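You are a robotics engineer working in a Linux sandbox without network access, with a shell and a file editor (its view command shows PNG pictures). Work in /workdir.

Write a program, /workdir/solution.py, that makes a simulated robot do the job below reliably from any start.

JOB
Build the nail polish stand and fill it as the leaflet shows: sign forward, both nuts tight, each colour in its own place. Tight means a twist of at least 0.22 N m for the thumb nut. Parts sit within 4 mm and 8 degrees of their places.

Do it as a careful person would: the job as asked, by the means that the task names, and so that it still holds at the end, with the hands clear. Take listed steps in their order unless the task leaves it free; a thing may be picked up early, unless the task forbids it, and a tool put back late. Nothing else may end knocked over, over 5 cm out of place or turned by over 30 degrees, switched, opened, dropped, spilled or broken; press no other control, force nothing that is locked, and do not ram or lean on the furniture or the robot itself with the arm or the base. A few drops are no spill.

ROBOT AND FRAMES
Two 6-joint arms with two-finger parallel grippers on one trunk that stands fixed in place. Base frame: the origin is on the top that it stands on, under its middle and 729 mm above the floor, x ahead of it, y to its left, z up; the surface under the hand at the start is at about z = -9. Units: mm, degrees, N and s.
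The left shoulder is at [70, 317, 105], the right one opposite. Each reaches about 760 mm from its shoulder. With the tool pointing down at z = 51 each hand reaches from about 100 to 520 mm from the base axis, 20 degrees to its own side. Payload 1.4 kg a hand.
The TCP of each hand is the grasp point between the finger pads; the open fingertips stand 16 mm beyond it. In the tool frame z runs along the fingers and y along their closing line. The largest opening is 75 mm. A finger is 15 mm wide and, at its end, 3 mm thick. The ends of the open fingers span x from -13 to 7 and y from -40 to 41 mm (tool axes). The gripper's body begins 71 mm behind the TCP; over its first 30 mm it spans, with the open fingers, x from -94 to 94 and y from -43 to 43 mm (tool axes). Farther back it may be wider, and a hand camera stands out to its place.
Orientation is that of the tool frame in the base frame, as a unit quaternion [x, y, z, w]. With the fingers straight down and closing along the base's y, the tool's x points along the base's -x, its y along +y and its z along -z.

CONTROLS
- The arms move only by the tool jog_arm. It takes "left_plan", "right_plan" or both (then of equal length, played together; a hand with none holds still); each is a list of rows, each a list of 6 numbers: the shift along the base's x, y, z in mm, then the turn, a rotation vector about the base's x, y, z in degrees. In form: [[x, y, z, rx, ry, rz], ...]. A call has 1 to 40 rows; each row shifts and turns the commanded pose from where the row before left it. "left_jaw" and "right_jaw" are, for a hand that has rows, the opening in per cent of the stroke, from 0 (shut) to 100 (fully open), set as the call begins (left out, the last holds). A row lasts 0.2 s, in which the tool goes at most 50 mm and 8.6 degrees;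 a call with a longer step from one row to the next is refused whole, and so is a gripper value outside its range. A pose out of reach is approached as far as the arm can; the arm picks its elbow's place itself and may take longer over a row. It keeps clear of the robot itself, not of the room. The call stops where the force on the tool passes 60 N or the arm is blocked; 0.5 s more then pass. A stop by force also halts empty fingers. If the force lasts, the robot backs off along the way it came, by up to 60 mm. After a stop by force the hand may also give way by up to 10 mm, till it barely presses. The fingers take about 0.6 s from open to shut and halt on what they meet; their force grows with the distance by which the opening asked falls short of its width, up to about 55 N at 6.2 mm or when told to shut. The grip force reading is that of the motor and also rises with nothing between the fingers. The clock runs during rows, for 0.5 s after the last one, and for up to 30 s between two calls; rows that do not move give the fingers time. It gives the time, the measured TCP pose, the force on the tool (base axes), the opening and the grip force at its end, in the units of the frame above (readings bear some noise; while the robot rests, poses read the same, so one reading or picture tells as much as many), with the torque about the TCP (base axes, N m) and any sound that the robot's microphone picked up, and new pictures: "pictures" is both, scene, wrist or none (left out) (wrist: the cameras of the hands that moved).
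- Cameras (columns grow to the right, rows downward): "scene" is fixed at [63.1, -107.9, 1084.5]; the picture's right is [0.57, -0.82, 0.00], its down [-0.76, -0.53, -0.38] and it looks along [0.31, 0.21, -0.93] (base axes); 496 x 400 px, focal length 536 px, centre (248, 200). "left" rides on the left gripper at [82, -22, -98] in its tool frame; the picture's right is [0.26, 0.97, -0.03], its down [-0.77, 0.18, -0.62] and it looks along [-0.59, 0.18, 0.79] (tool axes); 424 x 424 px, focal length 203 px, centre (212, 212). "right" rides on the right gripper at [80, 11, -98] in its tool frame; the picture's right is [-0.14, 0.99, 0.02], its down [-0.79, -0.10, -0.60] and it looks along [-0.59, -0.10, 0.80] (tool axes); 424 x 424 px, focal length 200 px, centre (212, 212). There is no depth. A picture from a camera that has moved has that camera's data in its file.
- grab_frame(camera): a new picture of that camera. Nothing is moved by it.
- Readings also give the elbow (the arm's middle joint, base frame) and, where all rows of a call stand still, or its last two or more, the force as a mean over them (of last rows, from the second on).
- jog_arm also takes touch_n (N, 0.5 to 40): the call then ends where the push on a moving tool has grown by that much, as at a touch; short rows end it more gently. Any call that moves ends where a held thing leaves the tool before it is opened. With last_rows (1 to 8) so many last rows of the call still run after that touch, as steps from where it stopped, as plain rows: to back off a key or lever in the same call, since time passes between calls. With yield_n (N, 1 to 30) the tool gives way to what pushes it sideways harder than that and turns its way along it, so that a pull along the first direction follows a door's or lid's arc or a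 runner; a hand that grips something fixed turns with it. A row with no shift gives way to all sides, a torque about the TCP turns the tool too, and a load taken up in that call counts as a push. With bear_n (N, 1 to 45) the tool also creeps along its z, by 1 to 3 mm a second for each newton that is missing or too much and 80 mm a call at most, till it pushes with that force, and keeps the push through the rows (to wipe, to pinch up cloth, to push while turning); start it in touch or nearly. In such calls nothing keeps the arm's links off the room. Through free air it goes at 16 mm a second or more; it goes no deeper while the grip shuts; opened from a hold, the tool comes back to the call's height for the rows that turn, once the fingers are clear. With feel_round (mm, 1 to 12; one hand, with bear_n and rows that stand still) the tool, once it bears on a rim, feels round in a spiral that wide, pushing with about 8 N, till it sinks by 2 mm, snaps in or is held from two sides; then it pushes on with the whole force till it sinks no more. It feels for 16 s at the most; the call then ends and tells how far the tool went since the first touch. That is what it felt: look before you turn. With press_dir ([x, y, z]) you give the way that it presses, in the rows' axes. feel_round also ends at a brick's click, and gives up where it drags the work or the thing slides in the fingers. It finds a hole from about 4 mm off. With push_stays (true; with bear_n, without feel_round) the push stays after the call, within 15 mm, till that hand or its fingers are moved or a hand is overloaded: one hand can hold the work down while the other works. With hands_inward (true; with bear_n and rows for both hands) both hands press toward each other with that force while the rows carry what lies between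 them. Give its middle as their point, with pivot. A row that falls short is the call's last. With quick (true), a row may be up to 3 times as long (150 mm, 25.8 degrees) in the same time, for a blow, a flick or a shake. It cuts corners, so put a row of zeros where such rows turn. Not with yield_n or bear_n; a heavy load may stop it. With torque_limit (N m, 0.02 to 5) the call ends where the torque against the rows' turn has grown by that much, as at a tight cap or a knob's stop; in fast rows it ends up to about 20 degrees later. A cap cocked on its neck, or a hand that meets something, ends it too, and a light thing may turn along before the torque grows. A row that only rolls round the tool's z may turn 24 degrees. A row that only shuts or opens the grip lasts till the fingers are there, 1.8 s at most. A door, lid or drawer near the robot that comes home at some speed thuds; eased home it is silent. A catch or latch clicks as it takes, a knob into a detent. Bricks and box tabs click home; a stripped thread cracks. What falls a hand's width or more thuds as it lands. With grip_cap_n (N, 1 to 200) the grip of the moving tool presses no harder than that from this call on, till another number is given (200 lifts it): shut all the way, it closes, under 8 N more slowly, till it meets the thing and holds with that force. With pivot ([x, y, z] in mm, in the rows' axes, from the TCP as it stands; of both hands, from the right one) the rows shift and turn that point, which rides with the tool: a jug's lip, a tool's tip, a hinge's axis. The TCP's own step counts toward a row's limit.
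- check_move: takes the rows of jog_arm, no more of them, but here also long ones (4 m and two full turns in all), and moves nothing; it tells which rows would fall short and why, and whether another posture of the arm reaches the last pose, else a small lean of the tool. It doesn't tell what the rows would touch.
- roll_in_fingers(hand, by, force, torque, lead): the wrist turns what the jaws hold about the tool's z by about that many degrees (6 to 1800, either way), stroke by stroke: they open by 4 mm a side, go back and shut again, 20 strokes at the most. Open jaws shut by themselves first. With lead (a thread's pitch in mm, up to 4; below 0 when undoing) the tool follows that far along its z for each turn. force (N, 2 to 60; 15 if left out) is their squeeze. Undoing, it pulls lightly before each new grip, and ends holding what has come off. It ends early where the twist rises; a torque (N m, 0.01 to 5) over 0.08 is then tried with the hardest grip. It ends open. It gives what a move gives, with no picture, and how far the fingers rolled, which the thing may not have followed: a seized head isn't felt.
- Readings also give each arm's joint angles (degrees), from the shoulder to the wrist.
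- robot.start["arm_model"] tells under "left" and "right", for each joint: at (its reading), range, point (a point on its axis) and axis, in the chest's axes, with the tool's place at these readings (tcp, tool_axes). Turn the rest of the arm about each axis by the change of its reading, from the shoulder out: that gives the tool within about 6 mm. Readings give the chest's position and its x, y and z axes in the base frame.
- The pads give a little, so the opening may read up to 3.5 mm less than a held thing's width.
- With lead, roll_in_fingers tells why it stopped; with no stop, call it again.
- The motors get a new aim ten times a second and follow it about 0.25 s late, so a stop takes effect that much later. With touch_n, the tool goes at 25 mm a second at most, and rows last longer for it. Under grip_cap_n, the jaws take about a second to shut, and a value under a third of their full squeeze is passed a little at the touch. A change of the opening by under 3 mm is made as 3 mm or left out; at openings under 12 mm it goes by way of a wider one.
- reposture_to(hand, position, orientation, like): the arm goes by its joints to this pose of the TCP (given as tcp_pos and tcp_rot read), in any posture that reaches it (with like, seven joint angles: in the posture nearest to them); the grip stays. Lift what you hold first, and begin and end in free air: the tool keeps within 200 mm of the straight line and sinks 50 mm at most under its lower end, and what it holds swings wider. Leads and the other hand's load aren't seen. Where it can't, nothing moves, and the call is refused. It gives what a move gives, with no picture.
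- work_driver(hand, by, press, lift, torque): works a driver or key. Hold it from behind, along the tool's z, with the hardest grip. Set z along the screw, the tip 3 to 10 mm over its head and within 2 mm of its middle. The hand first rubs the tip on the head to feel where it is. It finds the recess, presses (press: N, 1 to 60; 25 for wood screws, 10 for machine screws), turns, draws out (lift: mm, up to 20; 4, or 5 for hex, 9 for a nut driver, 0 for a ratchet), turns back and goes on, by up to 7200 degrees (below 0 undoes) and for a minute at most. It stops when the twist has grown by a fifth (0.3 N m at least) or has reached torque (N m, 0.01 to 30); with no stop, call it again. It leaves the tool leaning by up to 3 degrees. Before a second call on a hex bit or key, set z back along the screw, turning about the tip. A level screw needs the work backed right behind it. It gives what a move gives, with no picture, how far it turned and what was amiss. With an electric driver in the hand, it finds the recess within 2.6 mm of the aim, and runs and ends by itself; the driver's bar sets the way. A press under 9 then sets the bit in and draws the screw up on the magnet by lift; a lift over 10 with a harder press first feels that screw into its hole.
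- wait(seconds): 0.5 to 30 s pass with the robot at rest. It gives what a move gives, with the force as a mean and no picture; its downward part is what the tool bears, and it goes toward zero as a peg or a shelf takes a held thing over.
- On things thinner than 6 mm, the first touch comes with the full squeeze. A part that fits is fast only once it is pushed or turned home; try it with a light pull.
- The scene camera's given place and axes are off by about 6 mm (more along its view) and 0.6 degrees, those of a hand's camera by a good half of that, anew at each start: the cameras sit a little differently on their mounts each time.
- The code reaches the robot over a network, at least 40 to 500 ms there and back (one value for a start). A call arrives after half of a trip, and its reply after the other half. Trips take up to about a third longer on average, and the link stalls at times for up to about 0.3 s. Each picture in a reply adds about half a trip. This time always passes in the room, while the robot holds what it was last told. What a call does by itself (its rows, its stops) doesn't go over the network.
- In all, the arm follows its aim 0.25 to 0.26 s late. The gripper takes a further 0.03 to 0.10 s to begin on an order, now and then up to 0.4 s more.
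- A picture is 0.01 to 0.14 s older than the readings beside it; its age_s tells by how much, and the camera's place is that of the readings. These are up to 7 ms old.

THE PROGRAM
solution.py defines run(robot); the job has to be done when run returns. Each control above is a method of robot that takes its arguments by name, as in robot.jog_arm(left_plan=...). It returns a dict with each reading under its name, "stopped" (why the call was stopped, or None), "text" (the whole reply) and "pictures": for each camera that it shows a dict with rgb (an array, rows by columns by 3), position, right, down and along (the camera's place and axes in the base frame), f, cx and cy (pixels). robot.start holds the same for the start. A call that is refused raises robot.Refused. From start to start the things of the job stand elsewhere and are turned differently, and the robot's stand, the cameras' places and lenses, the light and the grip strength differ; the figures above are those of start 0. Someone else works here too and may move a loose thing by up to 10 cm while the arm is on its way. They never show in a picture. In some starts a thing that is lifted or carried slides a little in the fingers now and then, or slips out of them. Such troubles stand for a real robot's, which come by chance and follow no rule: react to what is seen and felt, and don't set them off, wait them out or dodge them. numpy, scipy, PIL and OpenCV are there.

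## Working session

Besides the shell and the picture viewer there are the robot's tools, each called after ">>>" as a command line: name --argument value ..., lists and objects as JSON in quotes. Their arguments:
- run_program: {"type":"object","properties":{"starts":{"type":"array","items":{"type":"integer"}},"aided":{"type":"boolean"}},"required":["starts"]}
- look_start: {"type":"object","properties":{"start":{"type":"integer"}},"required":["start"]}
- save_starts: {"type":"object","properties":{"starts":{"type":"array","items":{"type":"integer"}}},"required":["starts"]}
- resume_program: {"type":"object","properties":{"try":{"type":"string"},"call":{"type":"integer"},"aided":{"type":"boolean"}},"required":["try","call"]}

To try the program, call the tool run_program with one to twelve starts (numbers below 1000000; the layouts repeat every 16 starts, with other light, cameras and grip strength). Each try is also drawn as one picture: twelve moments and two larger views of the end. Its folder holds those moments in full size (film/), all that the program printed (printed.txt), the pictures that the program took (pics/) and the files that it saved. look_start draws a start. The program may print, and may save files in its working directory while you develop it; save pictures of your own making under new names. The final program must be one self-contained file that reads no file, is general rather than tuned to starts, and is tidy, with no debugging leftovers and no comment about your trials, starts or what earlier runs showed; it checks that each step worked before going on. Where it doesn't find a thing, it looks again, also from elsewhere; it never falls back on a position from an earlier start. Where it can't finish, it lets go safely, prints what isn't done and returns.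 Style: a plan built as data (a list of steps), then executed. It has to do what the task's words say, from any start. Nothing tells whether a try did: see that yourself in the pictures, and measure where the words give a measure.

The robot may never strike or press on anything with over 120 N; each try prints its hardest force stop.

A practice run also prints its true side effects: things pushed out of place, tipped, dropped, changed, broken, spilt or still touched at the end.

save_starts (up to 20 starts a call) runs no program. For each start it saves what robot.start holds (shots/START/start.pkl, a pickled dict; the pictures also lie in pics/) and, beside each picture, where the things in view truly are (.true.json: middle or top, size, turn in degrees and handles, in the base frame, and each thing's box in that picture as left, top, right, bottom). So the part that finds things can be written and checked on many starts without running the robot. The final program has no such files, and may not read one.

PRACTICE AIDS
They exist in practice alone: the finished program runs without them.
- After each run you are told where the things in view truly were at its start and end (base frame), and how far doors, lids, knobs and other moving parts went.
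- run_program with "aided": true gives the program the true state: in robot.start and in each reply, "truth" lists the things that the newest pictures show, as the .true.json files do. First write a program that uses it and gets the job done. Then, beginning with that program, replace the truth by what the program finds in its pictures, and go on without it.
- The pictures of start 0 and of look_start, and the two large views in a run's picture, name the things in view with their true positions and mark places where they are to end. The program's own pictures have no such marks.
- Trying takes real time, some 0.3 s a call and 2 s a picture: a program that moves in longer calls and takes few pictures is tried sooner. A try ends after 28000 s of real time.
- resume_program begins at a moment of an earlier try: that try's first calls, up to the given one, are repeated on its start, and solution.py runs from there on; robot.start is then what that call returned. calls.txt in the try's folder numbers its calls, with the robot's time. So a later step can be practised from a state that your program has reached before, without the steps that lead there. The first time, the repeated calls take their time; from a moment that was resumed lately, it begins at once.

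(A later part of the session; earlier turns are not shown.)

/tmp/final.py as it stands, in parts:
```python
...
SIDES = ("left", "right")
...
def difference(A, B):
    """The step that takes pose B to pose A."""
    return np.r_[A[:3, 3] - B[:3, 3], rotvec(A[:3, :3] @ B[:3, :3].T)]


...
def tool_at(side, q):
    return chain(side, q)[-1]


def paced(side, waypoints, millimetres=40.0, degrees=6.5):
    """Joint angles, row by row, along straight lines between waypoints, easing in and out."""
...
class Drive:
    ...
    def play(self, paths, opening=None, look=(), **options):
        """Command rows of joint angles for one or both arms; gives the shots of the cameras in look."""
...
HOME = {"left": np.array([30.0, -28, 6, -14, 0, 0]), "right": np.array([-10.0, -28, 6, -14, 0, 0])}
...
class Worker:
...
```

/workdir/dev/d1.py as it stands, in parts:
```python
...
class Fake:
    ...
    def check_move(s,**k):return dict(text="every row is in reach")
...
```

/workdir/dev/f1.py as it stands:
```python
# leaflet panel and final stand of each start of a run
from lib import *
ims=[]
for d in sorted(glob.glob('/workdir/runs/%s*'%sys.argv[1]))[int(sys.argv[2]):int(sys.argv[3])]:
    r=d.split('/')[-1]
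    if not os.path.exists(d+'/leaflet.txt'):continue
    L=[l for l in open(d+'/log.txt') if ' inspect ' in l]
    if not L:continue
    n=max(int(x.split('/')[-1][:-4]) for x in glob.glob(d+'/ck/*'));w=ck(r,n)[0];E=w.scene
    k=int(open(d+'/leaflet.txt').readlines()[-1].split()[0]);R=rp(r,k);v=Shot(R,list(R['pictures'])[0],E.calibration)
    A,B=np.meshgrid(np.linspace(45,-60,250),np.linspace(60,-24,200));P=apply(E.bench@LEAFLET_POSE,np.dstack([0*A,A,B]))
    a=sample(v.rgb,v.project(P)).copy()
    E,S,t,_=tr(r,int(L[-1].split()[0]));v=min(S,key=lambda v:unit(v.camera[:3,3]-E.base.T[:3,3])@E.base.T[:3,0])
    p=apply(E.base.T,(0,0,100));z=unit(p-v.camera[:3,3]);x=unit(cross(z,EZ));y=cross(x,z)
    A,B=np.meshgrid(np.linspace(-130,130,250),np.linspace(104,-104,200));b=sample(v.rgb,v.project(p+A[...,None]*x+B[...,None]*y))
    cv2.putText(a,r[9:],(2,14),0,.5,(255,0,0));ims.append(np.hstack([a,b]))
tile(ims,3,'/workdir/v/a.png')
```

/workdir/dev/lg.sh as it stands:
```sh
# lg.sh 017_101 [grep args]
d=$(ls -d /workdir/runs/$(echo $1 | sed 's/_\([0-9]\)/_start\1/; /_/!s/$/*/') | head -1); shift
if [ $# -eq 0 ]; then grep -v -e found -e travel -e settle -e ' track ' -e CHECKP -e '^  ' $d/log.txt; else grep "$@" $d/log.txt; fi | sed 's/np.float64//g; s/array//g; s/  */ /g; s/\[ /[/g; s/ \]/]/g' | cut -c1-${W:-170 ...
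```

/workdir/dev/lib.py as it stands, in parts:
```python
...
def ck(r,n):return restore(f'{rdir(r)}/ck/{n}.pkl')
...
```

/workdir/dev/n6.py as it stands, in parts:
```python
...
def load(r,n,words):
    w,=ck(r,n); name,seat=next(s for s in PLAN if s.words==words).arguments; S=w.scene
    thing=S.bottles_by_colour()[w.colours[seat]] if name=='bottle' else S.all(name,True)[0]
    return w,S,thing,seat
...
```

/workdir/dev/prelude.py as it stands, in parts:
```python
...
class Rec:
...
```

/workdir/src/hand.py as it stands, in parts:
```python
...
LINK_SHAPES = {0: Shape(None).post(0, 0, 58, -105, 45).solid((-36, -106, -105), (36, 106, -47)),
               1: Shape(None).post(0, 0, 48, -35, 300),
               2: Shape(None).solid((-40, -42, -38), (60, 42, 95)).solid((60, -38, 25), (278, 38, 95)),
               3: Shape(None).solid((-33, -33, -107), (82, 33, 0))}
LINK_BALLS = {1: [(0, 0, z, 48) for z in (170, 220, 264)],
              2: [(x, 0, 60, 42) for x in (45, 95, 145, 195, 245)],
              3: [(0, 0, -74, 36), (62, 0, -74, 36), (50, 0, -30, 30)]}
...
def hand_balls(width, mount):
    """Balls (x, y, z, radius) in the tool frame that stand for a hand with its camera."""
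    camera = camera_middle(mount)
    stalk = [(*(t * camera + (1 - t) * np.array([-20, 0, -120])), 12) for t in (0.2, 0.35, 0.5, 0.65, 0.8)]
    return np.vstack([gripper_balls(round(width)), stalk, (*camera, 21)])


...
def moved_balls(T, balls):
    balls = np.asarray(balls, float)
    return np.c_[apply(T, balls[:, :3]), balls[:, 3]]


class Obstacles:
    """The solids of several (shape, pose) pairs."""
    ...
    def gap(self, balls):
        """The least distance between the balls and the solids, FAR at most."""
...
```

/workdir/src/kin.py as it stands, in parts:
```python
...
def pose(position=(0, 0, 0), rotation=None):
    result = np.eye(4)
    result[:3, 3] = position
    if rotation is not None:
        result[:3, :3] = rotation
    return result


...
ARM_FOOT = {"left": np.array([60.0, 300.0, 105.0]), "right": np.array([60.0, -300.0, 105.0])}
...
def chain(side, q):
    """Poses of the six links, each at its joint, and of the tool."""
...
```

```bash
cd /workdir; sed -n 55,154p src/hand.py; grep -h -A3 -B3 'CHECK ' runs/035_start192/log.txt | cut -c1-150 | head -30; cat > dev/m3.py <<'E'
from lib import *
np.set_printoptions(precision=1,suppress=True,linewidth=200)
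w=ck('035_205',1197)[0]
a=w.arms[0]
for q in ([-9.77,-38.16,42.07,-8.68,13.6,7.28],[89.69,-6.88,44.54,-5.7,-33.23,-16.2],[53.95,-19.,40.32,-7.15,-21.02,-10.51],[-11.22,-72.02,64.88,-59.51,20.33,7.37]):
    q=np.array(q);F=chain('left',q)
    balls=moved_balls(F[-1],hand_balls(34,a.calibration.mount))
    links=np.vstack([moved_balls(F[l],s) for l,s in LINK_BALLS.items() if l==3])
    foot=Obstacles([(LINK_SHAPES[0],pose(ARM_FOOT['left']))]) if 0 else Obstacles([(LINK_SHAPES[0],a.calibration.foot)])
    g=[foot.gap(b[None]) for b in balls];k=np.argmin(g)
    up=Obstacles([(LINK_SHAPES[1],F[1])]);g2=[up.gap(b[None]) for b in balls];k2=np.argmin(g2)
    print(q,F[-1][:3,3],'foot',round(g[k],1),balls[k],'upper',round(g2[k2],1),balls[k2],foot.gap(links),up.gap(links))
print(a.calibration.foot,ARM_FOOT)
E
cd dev; python m3.py; grep -n -A25 'def joints_for' ../src/kin.py; grep -n -B1 -A12 'def roughly_for' ../src/calib.py
```

```text
        pixels = np.clip(shot.project(apply(shot.tool[shot.side][0], piece)), -2000, 2000)
        cv2.fillConvexPoly(mask, cv2.convexHull(np.round(pixels).astype(np.int32)), 1)
    return mask


def clear_of_hand(shot):
    """1 where the shot shows something else than its own hand."""
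    if "clear" not in shot.maps:
        shot.maps["clear"] = 1 - cv2.dilate(hand_mask(shot), np.ones((5, 5), np.uint8))
    return shot.maps["clear"]


# ---------------------------------------------------------------- the room that an arm takes

FINGER_LEVELS = (16, 11, 6, 0, -6, -13, -21, -30, -40, -51, -62)
LINK_SHAPES = {0: Shape(None).post(0, 0, 58, -105, 45).solid((-36, -106, -105), (36, 106, -47)),
               1: Shape(None).post(0, 0, 48, -35, 300),
               2: Shape(None).solid((-40, -42, -38), (60, 42, 95)).solid((60, -38, 25), (278, 38, 95)),
               3: Shape(None).solid((-33, -33, -107), (82, 33, 0))}
LINK_BALLS = {1: [(0, 0, z, 48) for z in (170, 220, 264)],
              2: [(x, 0, 60, 42) for x in (45, 95, 145, 195, 245)],
              3: [(0, 0, -74, 36), (62, 0, -74, 36), (50, 0, -30, 30)]}


def finger_cut(z):
    """The x of a finger's back edge and its thickness at this z."""
    levels, backs, widths = np.array(FINGER_CUTS[::-1], float).T
    return np.interp(z, levels, backs), np.interp(z, levels, widths)


def camera_middle(mount):
    return apply(mount, (0, 0, -16))


@functools.lru_cache(None)
def gripper_balls(width):
    balls = []
    for z in FINGER_LEVELS:
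        back, thick = finger_cut(z)
        for x in np.linspace(back, FINGER_FRONT, 3 + int(-back / 14)):
            balls += [(x, way * (width / 2 + y), z, 0) for way in (-1, 1) for y in (0, thick)]
    balls += [(x, y, z, 10) for x in np.linspace(-88, -1, 6) for y in np.linspace(-36, 36, 6) for z in (-72, -96)]
    balls += [(x, y, -84, 10) for x in (-88, -1) for y in np.linspace(-36, 36, 6)]
    return np.array(balls + [(-44, 0, z, 31) for z in (-105, -122, -140)], float)


def hand_balls(width, mount):
    """Balls (x, y, z, radius) in the tool frame that stand for a hand with its camera."""
    camera = camera_middle(mount)
    stalk = [(*(t * camera + (1 - t) * np.array([-20, 0, -120])), 12) for t in (0.2, 0.35, 0.5, 0.65, 0.8)]
    return np.vstack([gripper_balls(round(width)), stalk, (*camera, 21)])


def hand_shape(width, mount):
    camera = camera_middle(mount)
    shape = Shape(None).solid((-97, -45, -105), (8, 45, -63)).post(-44, 0, 30, -166, -105)
    shape.solid(camera - 17, camera + 17).solid((-20, min(camera[1], 0) - 8, -130), (camera[0], max(camera[1], 0) + 8, -106))
    for low, high in zip(FINGER_LEVELS, FINGER_LEVELS[1:]):
        back, thick = finger_cut(high)
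        for way in (-1, 1):
            shape.solid((back, way * (width / 2 - 0.5), low + 1), (FINGER_FRONT + 1, way * (width / 2 + thick + 1), high))
    return shape


def arm_solids(calibration, q, width):
    """The (shape, pose) pairs of an arm with its hand."""
    frames = calibration.frames(q)
    links = [(shape, frames[link]) for link, shape in LINK_SHAPES.items()]
    return links + [(hand_shape(width, calibration.mount), frames[-1])]


def moved_balls(T, balls):
    balls = np.asarray(balls, float)
    return np.c_[apply(T, balls[:, :3]), balls[:, 3]]


class Obstacles:
    """The solids of several (shape, pose) pairs."""

    FAR = 40.0

    def __init__(self, placed):
        self.centre = np.vstack([apply(T, shape.solids[:, :3]) for shape, T in placed])
        self.axes = np.array([T[:3, :3] for shape, T in placed for _ in shape.solids])
        solids = np.vstack([shape.solids for shape, _ in placed])
        self.half, self.is_round = solids[:, 3:6], solids[:, 6] > 0
        self.extent = np.einsum("nij,nj->ni", np.abs(self.axes), self.half) + self.FAR

    def gap(self, balls):
        """The least distance between the balls and the solids, FAR at most."""
        low, high = (balls[:, :3] - balls[:, 3:]).min(0), (balls[:, :3] + balls[:, 3:]).max(0)
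        near = ((self.centre + self.extent > low) & (self.centre - self.extent < high)).all(1)
        if not near.any():
            return self.FAR
        offset = np.abs(self.axes[near].transpose(0, 2, 1) @ (balls[:, :3].T - self.centre[near, :, None]))
        is_round = self.is_round[near]
        offset[is_round, 0], offset[is_round, 1] = np.hypot(offset[is_round, 0], offset[is_round, 1]), -99
        offset -= self.half[near, :, None]
        distance = np.sqrt((np.maximum(offset, 0) ** 2).sum(1)) + np.minimum(offset.max(1), 0)
        return min(self.FAR, (distance - balls[:, 3]).min())
855 1684 track bottle [ 0.16 -0.02  0.08 -0.1  -0.11  0.21] 0.83 70.52
855 1684   settle [-1.39 -4.96  4.3   0.16  0.13 -0.2 ]
856 1686   settle [-1.45 -0.48  0.36  0.37 -0.13  0.02]
857 1686    >> CHECK left hand would fall short: row 5 (row 5: the arm would meet the robot's body; short by 5.0 mm and 0.0 degrees; no clear posture 
857 1686 FAILED left hand would fall short: row 5 (row 5: the arm would meet the robot's body; short by 5.0 mm and 0.0 degrees; no clear posture reach
857 1686 CHECKPOINT cpu 202
857 1686 STEP fill pocket 4 of the middle row
--
874 1713 gripped 13.80 26.20 [-1.5   0.11  1.64  0.06 -0.07 -0.02]
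877 1716 track bottle [ 0.32  0.1   1.32 -0.05  0.93 -0.14] 0.75 27.98
877 1716 travel left [-65.04 -20.98  30.79 -15.08  30.54 -97.98] 3
878 1716    >> CHECK left hand would fall short: row 20, 21, 22, 23, 24, 25, 26, 27, 28, 29, 30 (row 20: the arm can't take that pose from this postur
878 1716 NOWAY left
878 1716 NOWAY left
878 1716 travel left [ 30. -28.   6. -14.   0.   0.] 2
[ -9.8 -38.2  42.1  -8.7  13.6   7.3] [146.1 319.3 116. ] foot 28.0 [ 49.5 282.5 200.2  21. ] upper -27.1 [ 49.5 282.5 200.2  21. ] 40.0 40.0
[ 89.7  -6.9  44.5  -5.7 -33.2 -16.2] [141.2 366.3 100.8] foot 29.3 [ 87.6 376.5 109.5   0. ] upper -32.6 [ 81.3 336.4 216.1  21. ] 40.0 40.0
[ 54.  -19.   40.3  -7.2 -21.  -10.5] [152.4 338.3 107. ] foot 39.2 [133.6 344.3  94.5   0. ] upper -22.8 [ 89.9 308.7 221.   21. ] 40.0 40.0
[-11.2 -72.   64.9 -59.5  20.3   7.4] [266.5 312.5 144.5] foot 23.5 [146.4 271.9 103.1  21. ] upper 11.4 [146.4 271.9 103.1  21. ] 40.0 40.0
[[  1.    0.   -0.   47.5]
 [  0.    1.    0.  298.9]
 [  0.   -0.    1.  106.2]
 [  0.    0.    0.    1. ]] {'left': array([ 60., 300., 105.]), 'right': array([  60., -300.,  105.])}
86:def joints_for(side, T):
87-    """Joint angles for a tool pose, and how much farther the arm could stretch."""
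88-    R = T[:3, :3] @ np.diag([-1.0, 1.0, -1.0])
89-    wrist = T[:3, 3] - R @ LINKS[5] - ARM_FOOT[side]
90-    swing = math.atan2(wrist[1], wrist[0])
91-    M = rot(-EZ * math.degrees(swing)) @ R
92-    pitch = math.atan2(M[0, 2], M[2, 2])
93-    q5 = math.asin(max(-1.0, min(1.0, -M[1, 2])))
94-    q6 = math.atan2(M[1, 0], M[1, 1])
95-    out = math.hypot(wrist[0], wrist[1]) + 74 * math.sin(pitch) - 20
96-    up = wrist[2] + 74 * math.cos(pitch)
97-    upper, fore, span = 264.0, math.hypot(245, 60), math.hypot(out, up)
98-    spare = upper + fore - 6 - span
99-    span = max(30.0, min(span, upper + fore - 0.01))
100-    q2 = math.atan2(out, up) - math.acos((upper ** 2 + span ** 2 - fore ** 2) / (2 * upper * span))
101-    bend = math.acos((span ** 2 - upper ** 2 - fore ** 2) / (2 * upper * fore))
102-    q3 = bend - math.atan2(245, 60)
103-    q = np.degrees([swing, q2, q3, pitch - q2 - q3, q5, q6])
104-    return q, spare
96-
97:    def roughly_for(self, T):
98-        """About the joint readings at which the tool has this pose, and their margin to the limits."""
99-        true, spare = joints_for(self.side, pose(ARM_FOOT[self.side]) @ inv(self.foot) @ T)
100-        q = true - self.joint[:6]
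101-        return q, min(spare, (q - JOINT_LOW).min(), (JOINT_HIGH - q).min())
102-
103-    def readings_for(self, T):
104-        """The joint readings at which the tool truly has this pose."""
105-        q = self.roughly_for(T)[0]
106-        return q + self.joint[:6] - self._terms(q)[0] @ self.joint - self.slack * SLACK_KEPT
107-
108-
109-class Shot:
```

```bash
cd /workdir; ls dev/e*.py; grep -l check_move dev/*.py; cat dev/mk.sh; sed -n 1,85p src/kin.py; ls runs/028*
```

```text
dev/e1.py
dev/e2.py
dev/e3.py
dev/e4.py
dev/e5.py
dev/ed.py
dev/ex6.py
dev/ex_base.py
dev/d1.py
dev/e3.py
dev/prelude.py
dev/r1.py
cd /workdir; (for f in kin calib shape edges estimate hand parts arms find colours scene grasps job; do cat src/$f.py; done; cat dev/prelude.py dev/$1) > solution.py; python -c "import solution"
import collections
import contextlib
import functools
import itertools
import math
import time  # DEV

import cv2
import numpy as np
from scipy import linalg, ndimage, optimize, sparse, spatial
from scipy.spatial.transform import Rotation

# ---------------------------------------------------------------- poses

EX, EY, EZ = np.eye(3)


def rot(vector):
    """Rotation matrix of a rotation vector given in degrees."""
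    return cv2.Rodrigues(np.radians(np.asarray(vector, float)))[0]


def rotvec(matrix):
    """Rotation vector, in degrees, of a rotation matrix or a pose."""
    return Rotation.from_matrix(matrix[:3, :3]).as_rotvec(degrees=True)


def pose(position=(0, 0, 0), rotation=None):
    result = np.eye(4)
    result[:3, 3] = position
    if rotation is not None:
        result[:3, :3] = rotation
    return result


def inv(T):
    return pose(-T[:3, :3].T @ T[:3, 3], T[:3, :3].T)


def apply(T, points):
    return np.asarray(points, float) @ T[:3, :3].T + T[:3, 3]


def shifted(T, shift):
    return pose(T[:3, 3] + shift, T[:3, :3])


def unit(vector):
    return np.asarray(vector, float) / max(np.linalg.norm(vector), 1e-12)


def wrap(angle, period=360.0):
    return (angle + period / 2) % period - period / 2


def yaw_of(T):
    return math.degrees(math.atan2(T[1, 0] - T[0, 1], T[0, 0] + T[1, 1]))


def hand_turn(yaw, lean=0.0, roll=0.0):
    """Tool axes: fingers down, leaning away from the camera by lean, then turned by yaw."""
    return rot(EZ * yaw) @ rot(EX * roll) @ rot(-EY * lean) @ np.diag([-1.0, 1.0, -1.0])


# ---------------------------------------------------------------- arm kinematics

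ARM_FOOT = {"left": np.array([60.0, 300.0, 105.0]), "right": np.array([60.0, -300.0, 105.0])}
JOINT_SIGN = {"left": np.array([-1, 1, 1, 1, 1, 1.0]), "right": np.array([1, 1, 1, 1, -1, -1.0])}
JOINT_ZERO = np.array([0, 0, 90, 90, 90, 0.0])
JOINT_LOW = np.array([-148, -88, -88, -178, -88, -118.0])
JOINT_HIGH = np.array([148, 118, 85, -2, 88, 118.0])
JOINT_AXES = (EZ, EY, EY, EY, EX, EZ)
LINKS = np.array([[20, 0, 0], [0, 0, 264], [245, 0, 60], [0, 0, -74], [0, 0, 0], [-44, 0, -166.3]])


def chain(side, q):
    """Poses of the six links, each at its joint, and of the tool."""
    T, frames = pose(ARM_FOOT[side]), []
    for angle, axis, link in zip(q, JOINT_AXES, LINKS):
        T = T @ pose(rotation=rot(axis * angle))
        frames.append(T)
        T = T @ pose(link)
    return frames + [T @ pose(rotation=hand_turn(0))]


calls.txt
chk.pkl
film.png
printed.txt
replies.txt
solution.py
```

```bash
cd /workdir; cat dev/e3.py; python - <<'E'
import pickle
d=pickle.load(open('/workdir/runs/'+[x for x in __import__('os').listdir('/workdir/runs') if x.startswith('028')][0]+'/chk.pkl','rb'))
print(len(d));print(d[:2])
E
```

```text
def run(robot):
    r=Rec(robot);w=Worker(r);rng=np.random.default_rng(0);out=[]
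    w.drive.play({'left':paced('left',[w.drive.q['left'],np.array([50.,-5,5,-10,0,0])])},{'left':34})
    T0=tool_at('left',w.drive.command['left'])
    while len(out)<450:
        a=rng.uniform(-110,120);d=rng.uniform(60,170)
        T=pose((60+d*math.cos(math.radians(a)),300+d*math.sin(math.radians(a)),140),hand_turn(a+rng.uniform(-130,130),rng.uniform(-50,50)))
        Q=np.array([joints_for('left',shifted(T,-EZ*z))[0] for z in (0,60,117)])
        if min((Q-JOINT_LOW).min(),(JOINT_HIGH-Q).min())<1:continue
        t=robot.check_move(left_plan=[difference(T,T0).round(3).tolist()]+[[0,0,-3,0,0,0]]*39)['text']
        out.append((T,t))
    pickle.dump(out,open('chk.pkl','wb'))
450
[(array([[ 2.34876360e-01, -9.66923820e-01, -9.94556274e-02,
         9.59405656e+01],
       [-8.90389692e-01, -2.55065337e-01,  3.77025025e-01,
         4.56324773e+02],
       [-3.89922161e-01,  0.00000000e+00, -9.20847821e-01,
         1.40000000e+02],
       [ 0.00000000e+00,  0.00000000e+00,  0.00000000e+00,
         1.00000000e+00]]), 'every row is in reach'), (array([[ 4.03424139e-01, -9.09283716e-01,  1.02235452e-01,
         2.17770702e+02],
       [-8.81421083e-01, -4.16176794e-01, -2.23369089e-01,
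         3.04798647e+02],
       [ 2.45653898e-01,  0.00000000e+00, -9.69357603e-01,
         1.40000000e+02],
       [ 0.00000000e+00,  0.00000000e+00,  0.00000000e+00,
         1.00000000e+00]]), 'every row is in reach')]
```

```bash
cd /workdir; rm -rf runs/035_*/pics; cat > dev/e6.py <<'E'
def run(robot):
    r=Rec(robot);w=Worker(r);rng=np.random.default_rng(0);out=[]
    w.drive.play({s:paced(s,[w.drive.q[s],np.array([w.drive.q[s][0],-10,0,-10,0,0]),HOME[s]]) for s in SIDES},{'left':34,'right':34})
    for a in w.arms:
        s=a.side;T0=tool_at(s,w.drive.command[s]);n=0;B=hand_balls(34,a.calibration.mount)
        while n<450:
            q=rng.uniform((-100,-85,-10,-100,-60,-110),(110,50,84,-3,60,110))
            F=chain(s,q);b=moved_balls(F[-1],B)
            if F[-1][2,2]>-0.2 or (b[:,2]-b[:,3]).min()<0:continue
            g=Obstacles([(LINK_SHAPES[0],pose(ARM_FOOT[s])),(LINK_SHAPES[1],F[1])]).gap(b)
            if not -30<g<35:continue
            t=robot.check_move(**{s+'_plan':[difference(tool_at(s,HOME[s]+(q-HOME[s])*(k+1)/4),tool_at(s,HOME[s]+(q-HOME[s])*k/4)).round(3).tolist() for k in range(4)]})['text']
            out.append((s,q,t,a.calibration.mount));n+=1
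    pickle.dump(out,open('chk.pkl','wb'))
E
sh dev/mk.sh e6.py; cd dev; python f1.py 035 0 12
```

```text
(no output)
```

View /workdir/v/a.png

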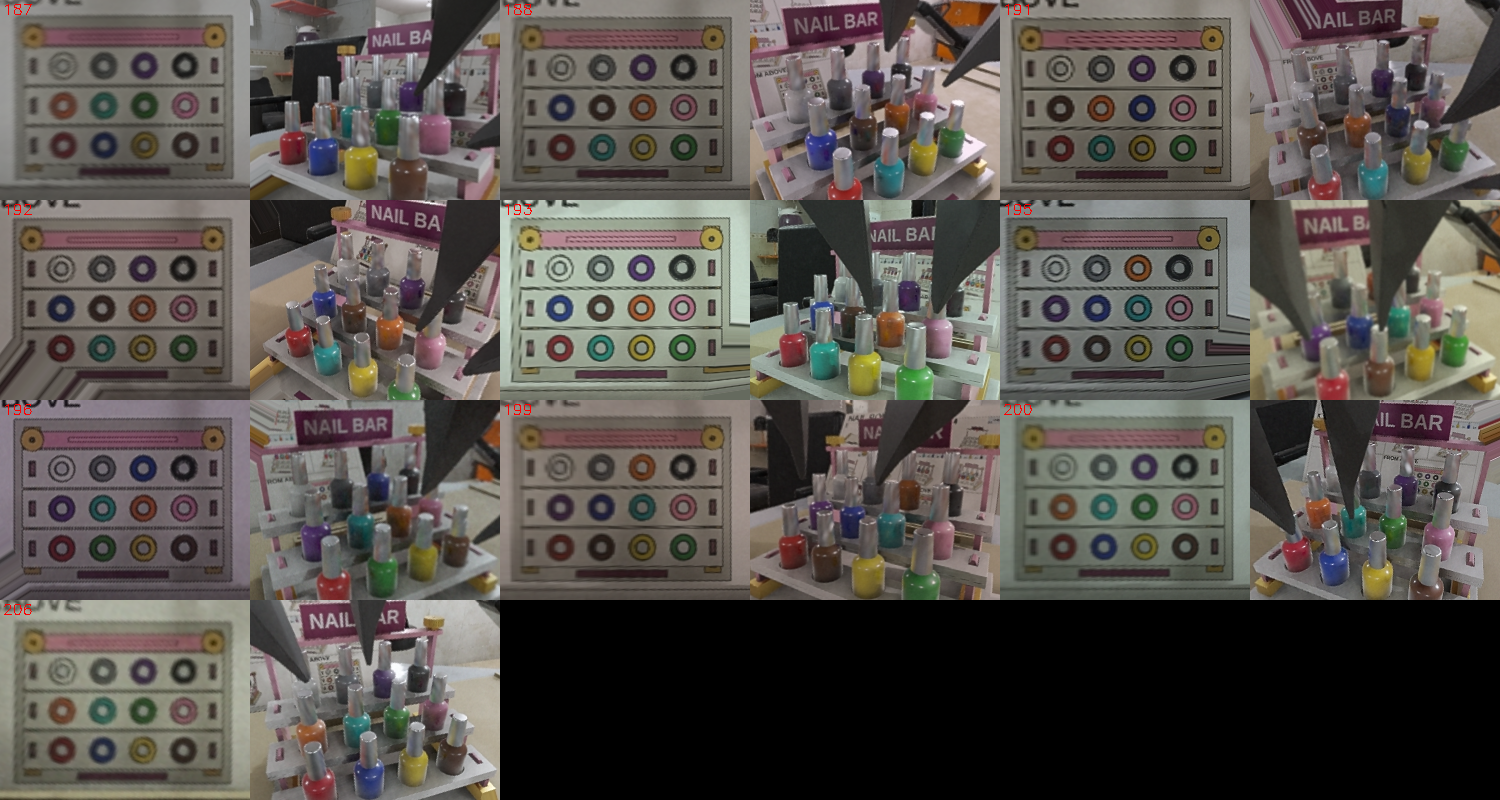

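>>> run_program --starts '[205]' --aided true

```text
start 205: the program ran to its end; ended at 90 s after 902 calls; force stops 0; side effects: none; picture: runs/036_start205/film.png
truly, at the start (base frame, mm): stepped side middle [388.0, 262.0, 92.0], turned 14.0 degrees; stepped side middle [456.0, 280.0, 92.0], turned 14.0 degrees; polish shelf middle [343.0, -194.0, 26.0], turned 104.0 degrees; polish shelf middle [418.0, -169.0, 26.0], turned 104.0 degrees; polish shelf middle [479.0, -170.0, 26.0], turned 101.0 degrees; header sign middle [558.0, -151.0, 41.0], turned 90.0 degrees; display polish bottle middle [342.0, 449.0, 45.0], turned 128.0 degrees; display polish bottle middle [263.0, 501.0, 45.0], turned -147.0 degrees; display polish bottle middle [388.0, 436.0, 45.0], turned -21.0 degrees; display polish bottle middle [187.0, 492.0, 45.0], turned -34.0 degrees; display polish bottle middle [412.0, 375.0, 45.0], turned 147.0 degrees; display polish bottle middle [210.0, 421.0, 45.0], turned 54.0 degrees; display polish bottle middle [288.0, 648.0, 12.0], turned 16.0 degrees; display polish bottle middle [253.0, 417.0, 45.0], turned 69.0 degrees; display polish bottle middle [240.0, 558.0, 45.0], turned 20.0 degrees; display polish bottle middle [122.0, 395.0, 45.0], turned -65.0 degrees
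truly, at the end (base frame, mm): stepped side middle [388.0, 262.0, 92.0], turned 14.0 degrees; stepped side middle [456.0, 280.0, 92.0], turned 14.0 degrees; polish shelf middle [343.0, -194.0, 26.0], turned 104.0 degrees; polish shelf middle [418.0, -169.0, 26.0], turned 104.0 degrees; polish shelf middle [479.0, -170.0, 26.0], turned 101.0 degrees; header sign middle [558.0, -151.0, 41.0], turned 90.0 degrees; display polish bottle middle [342.0, 449.0, 45.0], turned 128.0 degrees; display polish bottle middle [263.0, 501.0, 45.0], turned -147.0 degrees; display polish bottle middle [388.0, 436.0, 45.0], turned -21.0 degrees; display polish bottle middle [187.0, 492.0, 45.0], turned -34.0 degrees; display polish bottle middle [412.0, 375.0, 45.0], turned 147.0 degrees; display polish bottle middle [210.0, 421.0, 45.0], turned 54.0 degrees; display polish bottle middle [288.0, 648.0, 12.0], turned 16.0 degrees; display polish bottle middle [253.0, 417.0, 45.0], turned 69.0 degrees; display polish bottle middle [240.0, 558.0, 45.0], turned 20.0 degrees; display polish bottle middle [122.0, 395.0, 45.0], turned -65.0 degrees
```

```bash
cd /workdir; cat > dev/m4.py <<'E'
from lib import *
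import re
d=pickle.load(open('/workdir/runs/036_start205/chk.pkl','rb'))
print(collections.Counter(re.sub(r'[\d.]+','N',t)[:220] for s,q,t,m in d).most_common(8))
rows=[]
for s,q,t,m in d:
    F=chain(s,q);b=moved_balls(F[-1],hand_balls(34,m))
    bad='short' in t and '4' in re.search(r'short: row ([\d, ]+)',t)[1]
    if bad and 'body' not in t:continue
    foot=Obstacles([(LINK_SHAPES[0],pose(ARM_FOOT[s]))]);up=Obstacles([(LINK_SHAPES[1],F[1])])
    rows.append((bad,foot.gap(b[-6:]),foot.gap(b[:-6]),up.gap(b[-6:]),up.gap(b[:-6]),s=='left'))
R=np.array(rows,float)
for k,n in enumerate(('cam-foot','grip-foot','cam-upper','grip-upper')):
    oth=np.delete(R[:,1:5],k,1).min(1)
    sel=oth>R[:,1+k]+5
    print(n,[(lo,int(R[sel&(R[:,1+k]>=lo)&(R[:,1+k]<lo+5),0].sum()),int((sel&(R[:,1+k]>=lo)&(R[:,1+k]<lo+5)).sum())) for lo in range(-30,35,5)])
g=R[:,1:5].min(1)
print([(lo,int(R[(g>=lo)&(g<lo+5),0].sum()),int(((g>=lo)&(g<lo+5)).sum())) for lo in range(-30,35,5)])
E
cd dev; python m4.py
```

```text
[('every row is in reach', 619), ("right hand would fall short: row N (row N: the arm would meet the robot's body; short by N mm and N degrees; no clear posture reaches the last pose from here; it does with the tool turned by [-N, N, -N] degrees about the", 25), ("right hand would fall short: row N (row N: the arm would meet the robot's body; short by N mm and N degrees; no clear posture reaches the last pose from here)", 22), ("left hand would fall short: row N (row N: the arm would meet the robot's body; short by N mm and N degrees; no clear posture reaches the last pose from here; it does with the tool turned by [-N, N, -N] degrees about the ", 21), ("left hand would fall short: row N (row N: the arm would meet the robot's body; short by N mm and N degrees; no clear posture reaches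 the last pose from here)", 21), ("left hand would fall short: row N (row N: the arm would meet the robot's body; short by N mm and N degrees; no clear posture reaches the last pose from here; it does with the tool turned by [N, N, -N] degrees about the b", 20), ("right hand would fall short: row N (row N: the arm would meet the robot's body; short by N mm and N degrees; no clear posture reaches the last pose from here; it does with the tool turned by [N, N, -N] degrees about the ", 17), ("left hand would fall short: row N (row N: the arm would meet the robot's body; short by N mm and N degrees; no clear posture reaches the last pose from here; it does with the tool turned by [-N, N, N] degrees about the b", 15)]
cam-foot [(-30, 7, 7), (-25, 6, 6), (-20, 6, 9), (-15, 4, 7), (-10, 3, 13), (-5, 7, 17), (0, 3, 9), (5, 1, 16), (10, 1, 6), (15, 0, 8), (20, 0, 13), (25, 0, 7), (30, 1, 13)]
grip-foot [(-30, 4, 4), (-25, 8, 8), (-20, 7, 9), (-15, 5, 7), (-10, 1, 3), (-5, 5, 15), (0, 1, 13), (5, 1, 13), (10, 0, 13), (15, 1, 6), (20, 0, 13), (25, 0, 10), (30, 0, 15)]
cam-upper [(-30, 12, 12), (-25, 10, 12), (-20, 4, 5), (-15, 4, 15), (-10, 1, 15), (-5, 1, 18), (0, 0, 19), (5, 0, 18), (10, 0, 9), (15, 1, 19), (20, 0, 15), (25, 1, 15), (30, 1, 21)]
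grip-upper [(-30, 6, 6), (-25, 10, 10), (-20, 6, 6), (-15, 2, 5), (-10, 2, 10), (-5, 2, 8), (0, 1, 10), (5, 0, 17), (10, 0, 2), (15, 0, 12), (20, 0, 11), (25, 0, 5), (30, 0, 5)]
[(-30, 67, 67), (-25, 59, 61), (-20, 46, 53), (-15, 33, 60), (-10, 20, 71), (-5, 24, 85), (0, 8, 72), (5, 2, 86), (10, 2, 50), (15, 2, 62), (20, 0, 81), (25, 1, 59), (30, 2, 79)]
```

```bash
cd /workdir; cat >> dev/m4.py <<'E'
np.set_printoptions(precision=0,suppress=True,linewidth=200)
for s,q,t,m in d:
    F=chain(s,q);b=moved_balls(F[-1],hand_balls(34,m))
    foot=Obstacles([(LINK_SHAPES[0],pose(ARM_FOOT[s]))]);up=Obstacles([(LINK_SHAPES[1],F[1])])
    g=np.array((foot.gap(b[-6:]),foot.gap(b[:-6]),up.gap(b[-6:]),up.gap(b[:-6])))
    if 'short' in t and g.min()>1:print(s,q,g,F[-1][:3,3],b[-1,:3],F[2][:3,3],t[22:130])
E
cd dev; python m4.py | tail -n +7; grep -n MAST ../src/*.py
```

```text
left [-99.  18.  49.  -8.  52. -17.] [40.  5.  3. 31.] [183. 191. 104.] [102. 191. 217.] [ 44. 200. 356.] hort: row 4 (row 4: the arm would meet the robot's body; short by 11.0 mm and 10.0 degrees; no clear posture
left [-80.   7.  36. -20. -39. -70.] [34. 40. 40. 40.] [ 19. 122.  36.] [136. 174.  89.] [ 69. 247. 367.] hort: row 4 (row 4: the arm would meet the robot's body; short by 10.0 mm and 3.0 degrees; no clear posture 
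left [-93. -34.  71. -87. -59.  -4.] [ 6. 40. 23. 40.] [-93. 112.  83.] [ -3. 215.  61.] [ 68. 427. 324.] hort: row 4 (row 4: the arm would meet the robot's body; short by 37.0 mm and 9.0 degrees; another posture o
left [-97. -72.  42.  -4.  40. 103.] [40. 23. 40. 31.] [122. 206. 176.] [ -9. 205. 224.] [ 88. 529. 186.] hort: row 4 (row 4: the arm can't take that pose from this posture; short by 15.0 mm and 7.0 degrees; anothe
left [ 34. -76.  79. -66. -38. -24.] [ 2. 16. 19. 14.] [264. 331.  83.] [132. 336.  38.] [-136.  170.  171.] hort: row 3, 4 (row 3: the arm would meet the robot's body; short by 29.0 mm and 8.0 degrees; another postur
left [ 62. -83.  25. -12. -42. -12.] [40. 40. 28. 40.] [159. 263. 267.] [ 48. 201. 211.] [-52.  86. 139.] hort: row 4 (row 4: the arm would meet the robot's body; short by 29.0 mm and 7.0 degrees; no clear posture 
left [-99. -84.  53. -28. -32.  58.] [40. 31. 40. 40.] [-72. 227. 188.] [-68. 358. 235.] [ 99. 539. 134.] hort: row 4 (row 4: joint 4 at its end (1 is at the shoulder); short by 56.0 mm and 18.0 degrees; another po
left [-99. -69.  64. -58.  40.  12.] [11. 40. 11. 40.] [130. 110. 145.] [ 46. 211. 100.] [ 96. 523. 202.] hort: row 4 (row 4: the arm would meet the robot's body; short by 71.0 mm and 18.0 degrees; no clear posture
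left [ -0. -84.  37. -20.  50.  21.] [12. 40.  5. 40.] [103. 417. 240.] [ 47. 303. 183.] [-183.  302.  131.] hort: row 3, 4 (row 3: the arm can't take that pose from this posture; short by 17.0 mm and 6.0 degrees; ano
left [-22. -73.  27.  -5.  29. -24.] [40. 40. 35. 40.] [127. 377. 239.] [-11. 391. 232.] [-156.  387.  182.] hort: row 3, 4 (row 3: the arm can't take that pose from this posture; short by 10.0 mm and 5.0 degrees; ano
left [-46. -67.  26.  -5.  51.  24.] [40. 40. 11. 40.] [167. 359. 249.] [ 36. 325. 216.] [-95. 460. 209.] hort: row 4 (row 4: the arm can't take that pose from this posture; short by 9.0 mm and 8.0 degrees; another
left [ 85. -56.  77. -73.  -3.  12.] [ 2. 37. 27. 33.] [ 98. 511.  40.] [119. 373.  44.] [ 43. 101. 252.] hort: row 4 (row 4: the arm would meet the robot's body; short by 12.0 mm and 2.0 degrees; no clear posture 
right [64.  9. 38. -8. 32. 93.] [40.  7. 40. 40.] [  69. -165.   41.] [ 197. -213.   80.] [  87. -245.  366.] short: row 4 (row 4: the arm would meet the robot's body; short by 16.0 mm and 7.0 degrees; no clear posture
right [-80. -80.  29. -14.  10. -12.] [40. 40. 33. 40.] [ 108. -355.  240.] [ 102. -216.  209.] [ 17. -64. 152.] short: row 4 (row 4: the arm would meet the robot's body; short by 15.0 mm and 9.0 degrees; no clear posture
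right [ 81. -33.  70. -90.  48.  21.] [12. 40. 40. 40.] [-13. -45.  75.] [  60. -161.   36.] [  40. -421.  327.] short: row 4 (row 4: the arm would meet the robot's body; short by 39.0 mm and 9.0 degrees; no clear posture
right [ 98. -71.  40.  -4.  10. -57.] [40. 13. 40. 24.] [ -14. -245.  165.] [ -68. -351.  244.] [  90. -527.  193.] short: row 4 (row 4: joint 4 at its end (1 is at the shoulder); short by 24.0 mm and 7.0 degrees; another po
right [ 92. -79.  36. -23.  44.  11.] [21. 40. 12. 40.] [ -52. -240.  249.] [  26. -345.  192.] [  67. -539.  155.] short: row 3, 4 (row 3: joint 4 at its end (1 is at the shoulder); short by 30.0 mm and 11.0 degrees; anothe
right [ 83. -62.  22.  -9. -52.  -6.] [40. 40. 23. 40.] [ 193. -273.  283.] [  82. -353.  242.] [  35. -511.  230.] short: row 4 (row 4: the arm can't take that pose from this posture; short by 1.0 mm and 4.0 degrees; anothe
right [-24. -81.  75. -50.  34.  48.] [ 2.  2. 16.  3.] [ 243. -307.   78.] [ 119. -370.   45.] [-161. -203.  145.] short: row 3, 4 (row 3: the arm would meet the robot's body; short by 29.0 mm and 8.0 degrees; another postu
right [102.  15.  45. -16. -43.  91.] [40. 17. 40. 40.] [ 171. -121.   59.] [148. -39. 173.] [  41. -213.  360.] short: row 4 (row 4: the arm would meet the robot's body; short by 36.0 mm and 27.0 degrees; no clear postur
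right [ 64. -70.  33.  -8.   3. -39.] [40. 33. 40. 40.] [  60. -216.  200.] [ -53. -296.  234.] [ -38. -506.  196.] short: row 4 (row 4: joint 4 at its end (1 is at the shoulder); short by 34.0 mm and 9.0 degrees; another po
right [101.   4.  50. -13.  26. -53.] [40.  1. 40. 23.] [ -57. -242.   65.] [ -97. -195.  193.] [  53. -263.  368.] short: row 4 (row 4: the arm would meet the robot's body; short by 19.0 mm and 5.0 degrees; no clear posture
right [101.  19.  26. -11. -50. -19.] [40. 40. 19. 40.] [142. -99.  85.] [  41. -170.  157.] [  40. -194.  354.] short: row 4 (row 4: the arm would meet the robot's body; short by 15.0 mm and 7.0 degrees; no clear posture
right [ 74. -76.  84. -67. -28. -60.] [30.  9. 40.  2.] [ 161. -114.   52.] [  20. -135.   52.] [  -7. -527.  168.] short: row 4 (row 4: the arm would meet the robot's body; short by 5.0 mm and 1.0 degrees; no clear posture 
right [ 60. -83.  29. -21. -37. -13.] [34. 40. 24. 40.] [ 163. -306.  273.] [  40. -329.  205.] [ -62. -510.  135.] short: row 3, 4 (row 3: the arm can't take that pose from this posture; short by 17.0 mm and 10.0 degrees; a
../src/parts.py:94:MAST = Shape(None).post(0, 0, 35, -20, 1100).post(0, 0, 65, -20, 50)
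../src/scene.py:94:        self.fixtures = [(BENCH, self.bench), (LEAFLET, self.bench @ LEAFLET_POSE), (MAST, pose())]
```

```bash
cd /workdir; sh dev/lg.sh 035_192 -e . | awk '$1>=800&&$1<=857' | grep -v -e CHECKP | cut -c1-130 | head -70; grep -h FAILED runs/03[45]*/log.txt | grep -v 'fall short' | cut -d' ' -f4- | sort | uniq -c | sort -rn
```

```text
800 1576 track bottle [0.47 -0.17 -0.66 0.24 -0.26 -0.36] 0.88 120.60
801 1579 track bottle [0.16 0.03 0.02 -0.05 0.5 -0.04] 0.85 121.64
802 1582 track bottle [-0.4 0.05 -0.09 -0.05 -0.74 0.01] 0.81 85.43
802 1582 peck [-0.39 0.44 -4.62] [0.03 -0.46 -0.24] [0. 0. 0. 0. 0. 0.] 4.00
803 1585 track bottle [0.07 0.04 -0.16 -0.13 -0.12 0.21] 0.89 83.81
803 1585 home [0.15 0.15] [0.94 -0.72 0.15 -0.07 -0.15 -0.1]
807 1590 track bottle [0.73 -0.63 -0.05 -0.11 -0.02 -0.48] 0.89 129.52
807 1590 released [0.73 -0.66 -0.05 -0.1 -0.04 -0.61]
807 1590 STEP fill pocket 4 of the middle row
807 1590 hops [('left', (7.5), ([1.38, 0.18, 64.88]), ([-0.17, -0.02, -0.98]), ([-9. , -67.5, 55.]))]
807 1590 travel left [36.24 -22.67 40.96 -10.1 9.68 -33.36] 3
809 1597 track bottle [0.06 0.24 0.09 0.12 0. -0.] 0.83 64.57
809 1597 settle [2.02 -1.54 2.21 -0.46 -0.36 0.15]
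810 1599 settle [0.05 0.39 -1.03 -0.32 0.09 -0.08]
812 1601 track bottle [-0.12 0.04 0.21 0.15 0.21 0.5] 0.80 70.74
812 1601 settle [-0.37 0.8 4.3 -0.44 -0.09 -0.61]
813 1603 settle [-1.15 0.12 4.86 0.05 -0.05 -0.3]
814 1605 settle [-1.59 0.43 4.71 -0.09 0.3 0.22]
815 1607 settle [-1.01 -0.22 5.43 -0.26 0.04 0.03]
816 1608 settle [-1.27 -1.3 5.09 -0.05 0.23 0.1]
817 1610 settle [-1.56 -1.15 4.99 -0.25 0.05 0.06]
818 1612 FAILED the left hand does not get there
818 1612 STEP fill pocket 4 of the middle row
821 1614 travel left [30. -28. 6. -14. 0. 0.] 2
823 1617 travel right [-10. -28. 6. -14. 0. 0.] 2
825 1622 hops [('left', (10.3), ([1.39, 0. , 64.88]), ([-0.17, 0. , -0.98]), ([-9. , -67.5, 55.]))]
825 1622 travel left [33.22 -23.92 41.68 -9.77 10.5 -37.16] 2
827 1627 track bottle [-0.04 0.1 -0.11 -0.18 0. 0.26] 0.84 64.24
827 1627 settle [-2.63 -1.39 5.08 -0.22 0.75 -0.61]
828 1629 settle [-0.53 -0.64 1.14 0.08 -0.13 0.24]
830 1631 track bottle [0.16 0.05 0.04 0.08 0.12 0.11] 0.77 74.21
830 1631 settle [-2.28 -0.88 5.79 -0.08 -0.31 -0.]
831 1633 settle [0.7 -0.67 4.43 0.27 -0.16 0.05]
832 1635 settle [0.03 0.5 4.98 0.02 -0.09 0.09]
833 1636 settle [-0.73 -0.06 4.73 0.02 0.21 -0.1]
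834 1638 settle [-1.19 -1.01 4.76 -0.05 0.03 0.05]
835 1640 settle [-0.34 -0.22 5.57 0.11 -0.02 0.13]
836 1641 FAILED the left hand does not get there
836 1641 STEP fill pocket 4 of the middle row
839 1644 travel left [-43.47 -44.13 16.32 -5.79 7.24 68.45] 2
841 1648 travel left [30. -28. 6. -14. 0. 0.] 2
843 1651 travel right [66.22 2.01 4.7 -35.2 -0.36 92.52] 2
845 1658 travel right [-10. -28. 6. -14. 0. 0.] 2
847 1664 travel left [30. -24.68 3.28 -13.6 0.41 0.11] 2
848 1666 travel left [30. -28. 6. -14. 0. 0.] 2
849 1667 travel right [67.57 -6.6 31.54 -73.58 -6.1 41.25] 2
851 1672 STAND [0.06 0.02 0. -0. 0. -0.] [(0.8919279831173271), (0.8611420929034859), (0.8359515082586102), (0.6386462183164788), 
851 1672 travel right [-10. -28. 6. -14. 0. 0.] 2
853 1679 hops [('left', (12.8), ([0., 0., 65.]), ([0., 0., -1.]), ([-9. , -67.5, 55.]))]
853 1679 travel left [42.81 -30.89 42.54 -12.04 4.62 -39.38] 2
855 1684 track bottle [0.16 -0.02 0.08 -0.1 -0.11 0.21] 0.83 70.52
855 1684 settle [-1.39 -4.96 4.3 0.16 0.13 -0.2]
856 1686 settle [-1.45 -0.48 0.36 0.37 -0.13 0.02]
857 1686 >> CHECK left hand would fall short: row 5 (row 5: the arm would meet the robot's body; short by 5.0 mm and 0.0 degrees; 
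857 1686 FAILED left hand would fall short: row 5 (row 5: the arm would meet the robot's body; short by 5.0 mm and 0.0 degrees; no
857 1686 STEP fill pocket 4 of the middle row
      9 the bottle does not go in
      8 a side is not where it was
      3 no grip brings the bottle to its place
      2 the stand is not where it was
      2 the shelf slipped in the fingers
      2 the left hand does not get there
      2 the bottle slipped in the fingers
      1 the sign slipped in the fingers
      1 the side does not go in
      1 the side does not go home
      1 the nut does not go in
      1 stopped in row 8 (left hand): the held thing left the tool; the commanded pose is now the measured one
      1 stopped in row 5 (left hand): the held thing left the tool; the commanded pose is now the measured one
      1 a sign is not where it was
      1 a side is nowhere to be seen
      1 a bottle is not where it was
      1 a bottle is not in its place
```

```bash
cd /workdir; cat dev/ed.py; cat dev/d3.py; cat dev/c6.py; cat src/edges.py
```

```text
def P(f):return '/workdir/src/'+f+('' if f.endswith('.py') else '.py')
def sub(f,a,b):
    s=open(P(f)).read();assert s.count(a)==1,(f,a,s.count(a));open(P(f),'w').write(s.replace(a,b))
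def between(f,a,b,new):
    s=open(P(f)).read();i=s.index(a);j=s.index(b,i) if b else len(s);open(P(f),'w').write(s[:i]+new+s[j:])
from lib import *
def fm(h):
    G=h.grip.T;return '%s%.0f'%(h.arm.side[0].upper(),h.cost)
for n in map(int,sys.argv[1:]):
    w,=ck('000_0',n);E=w.scene;o=str(n);t0=time.process_time()
    for st in PLAN:
        if st.action is Worker.place:
            name,seat=st.arguments;c=E.all(name,True)
            if name=='bottle':c=c[:1]
            if not c:continue
            try:t,h=w.plan_hops(c,seat);o+=' '+name[:2]*(name!='bottle')+'>'.join(map(fm,h))
            except Failed:t=c[0];o+=' '+name[:2]+':NONE'
            t.T=E.on_stand(*seat);t.seat=seat
        if st.action is Worker.tighten:
            e,a,g,y=best_stroke(w.arms,E.on_stand(*seat[:2],153.5),w.arms[0].room([t]));o+='(%.1f%s%d,%d)'%(e,a.side[0],round(np.degrees(np.arccos(-g.T[2,2]))),y)
    print(o,'t%.0f'%(time.process_time()-t0),flush=True)
from lib import *
run=sys.argv[1]
for n in sys.argv[2:]:
    E,S,t,sig=tr(run,n);B0=E.base.T
    E.track(S,t,sig)
    T=inv(E.base.T)@t.pose_in(S[0])
    print(n,'base on bench',difference(inv(E.bench)@E.base.T,pose()),t.name,T[:3,3],rotvec(T[:3,:3]),'slack',S[0].slack['right'],S[0].slack['left'])


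# ---------------------------------------------------------------- edges in pictures

SWELLS = np.array([-0.5, -0.25, 0, 0.25])


def sample(image, pixels):
    """Image values at any array of pixel positions."""
    flat = np.ascontiguousarray(pixels, np.float32).reshape(-1, 2)
    padded = np.resize(flat, (-(-max(len(flat), 1) // 512), 512, 2))
    values = cv2.remap(image, padded, None, cv2.INTER_LINEAR, borderMode=cv2.BORDER_REPLICATE)
    return values.reshape((-1,) + image.shape[2:])[:len(flat)].reshape(np.shape(pixels)[:-1] + image.shape[2:])


def hidden(eye, points, things, shrink=0.25):
    """Whether any of the (shape, pose) pairs stands between the eye and each point."""
    result = np.zeros(len(points), bool)
    ray = points - eye
    square = (ray ** 2).sum(1)
    for shape, T in things:
        toward = apply(T, shape.centre) - eye
        along = np.clip(ray @ toward / square, 0, 1)
        close = ~result & (((along[:, None] * ray - toward) ** 2).sum(1) < (shape.radius - shrink) ** 2)
        if close.any():
            back = inv(T)
            result[close] = shape.hides(apply(back, eye), apply(back, points[close]), shrink)
    return result


class EdgeMatch:
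    """The places in one shot where a shape's visible edges may lie.

    With a colour map only the outline is sought, where that map falls off; without one,
    every edge is sought where the picture changes.
    """

    def __init__(self, shot, shape, T, others, reach, colour_map=None, free=None, border=3):
        self.shot = shot
        eye = apply(inv(T), shot.camera[:3, 3])
        edges = shape.edges_from(eye)
        view = eye - edges[:, :3]
        distance = np.linalg.norm(view, axis=1, keepdims=True)
        facing = np.einsum("nki,ni->nk", edges[:, 6:12].reshape(-1, 2, 3), view / distance)
        breadth = facing * edges[:, 12:14] * shot.f / distance
        is_outline = facing.min(1) <= 0
        keep = np.where(is_outline, breadth.max(1) > 1.5, (breadth.min(1) > 2.2) & (colour_map is None))
        points = apply(T, edges[:, :3])
        pixels = shot.project(points)
        keep &= shot.inside(pixels, border)
        if free is not None:
            keep[keep] = sample(free, pixels[keep]) > 0.9
        keep[keep] = ~hidden(shot.camera[:3, 3], points[keep], [(shape, T)])
        keep[keep] = ~hidden(shot.camera[:3, 3], points[keep], others)
        edges, points, pixels, is_outline = edges[keep], points[keep], pixels[keep], is_outline[keep]
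        along = shot.project(points + edges[:, 3:6] @ T[:3, :3].T * 0.1) - pixels
        stretch = np.linalg.norm(along, axis=1, keepdims=True) + 1e-9
        along = along / stretch
        normal = along[:, ::-1] * (1, -1)
        outward = shot.project(points + (edges[:, 6:9] + edges[:, 9:12]) @ T[:3, :3].T * 0.1) - pixels
        normal *= np.where((normal * outward).sum(1) < 0, -1, 1)[:, None]
        self.points, self.pixels, self.normal = edges[:, :3], pixels, normal
        self.weight = np.minimum(1.0, edges[:, 14] * stretch[:, 0] / 0.3)
        self.fading = is_outline + 1.5 * shape.glossy(self.points) * shot.f / distance[keep, 0]
        self.miss = np.full(len(edges), 99.0)
        if len(edges) and reach:
            self._search(along, reach, colour_map, free)

    def _search(self, along, reach, colour_map, free):
        step = 0.5 if colour_map is None else 1.0
        offsets = np.arange(-reach - 2 * step, reach + 2.1 * step, step)
        track = self.pixels[:, None] + offsets[:, None] * self.normal[:, None]
        spots = track + np.array([-1.0, 0, 1.0])[:, None, None, None] * along[:, None]
        if colour_map is None:
            profile = sample(self.shot.rgb, spots).astype(np.float32).mean(0)
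            strength = np.linalg.norm(profile[:, 2:] - profile[:, :-2], axis=2) / 30
        else:
            profile = sample(colour_map, spots).mean(0)
            strength = (profile[:, :-2] - profile[:, 2:]) * 2
        left, middle, right = strength[:, :-2], strength[:, 1:-1], strength[:, 2:]
        peak = np.where((middle > left) & (middle >= right) & (middle > 0.2), middle, 0)
        if free is not None:
            peak = peak * (sample(free, track[:, 2:-2]) > 0.5)
        place = offsets[2:-2] + step * (right - left) / np.maximum(2 * (2 * middle - left - right), 1e-6)
        best = np.argsort(-peak, axis=1)[:, :3]
        self.strength = np.take_along_axis(peak, best, 1)
        self.found = np.where(self.strength > 0, np.take_along_axis(place, best, 1), 999)

    def equations(self, T, scale):
        """Normal equations in the twist of the shape against the camera; blur may swell or shrink its outline."""
        camera = self.shot.camera
        points = apply(T, self.points)
        pixels = self.shot.project(points)
        misses = ((pixels - self.pixels) * self.normal).sum(1)[:, None] - self.found
        swollen = misses + SWELLS[:, None, None] * self.fading[:, None]
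        merit = np.sqrt(self.strength) / (1 + (swollen / scale / 2) ** 2)
        swell = (merit.max(2) @ self.weight * (1 - 0.05 * SWELLS ** 2)).argmax()
        pick = np.arange(len(points)), merit[swell].argmax(1)
        self.miss = swollen[swell][pick]
        weight = self.weight * np.minimum(self.strength[pick], 1) / (1 + (self.miss / scale) ** 2) ** 2 / scale ** 2
        depth = (points - camera[:3, 3]) @ camera[:3, 2]
        slope = np.c_[self.normal * self.shot.f, -((pixels - self.shot.centre) * self.normal).sum(1)]
        slope = slope @ camera[:3, :3].T / depth[:, None]
        J = np.c_[slope, cross(points, slope), self.fading, self.normal]
        H, g = J.T @ (weight[:, None] * J), J.T @ (weight * misses[pick])
        give = np.linalg.inv(H[6:, 6:] + np.diag(1 / (np.array([0.35, 0.12, 0.12]) * scale) ** 2))
        return H[:6, :6] - H[:6, 6:] @ give @ H[6:, :6], g[:6] - H[:6, 6:] @ give @ g[6:]

    def support(self, within=0.8):
        """How much visible edge lies where it should, and how much there is."""
        return np.array([self.weight @ (np.abs(self.miss) < within), self.weight.sum()])
```

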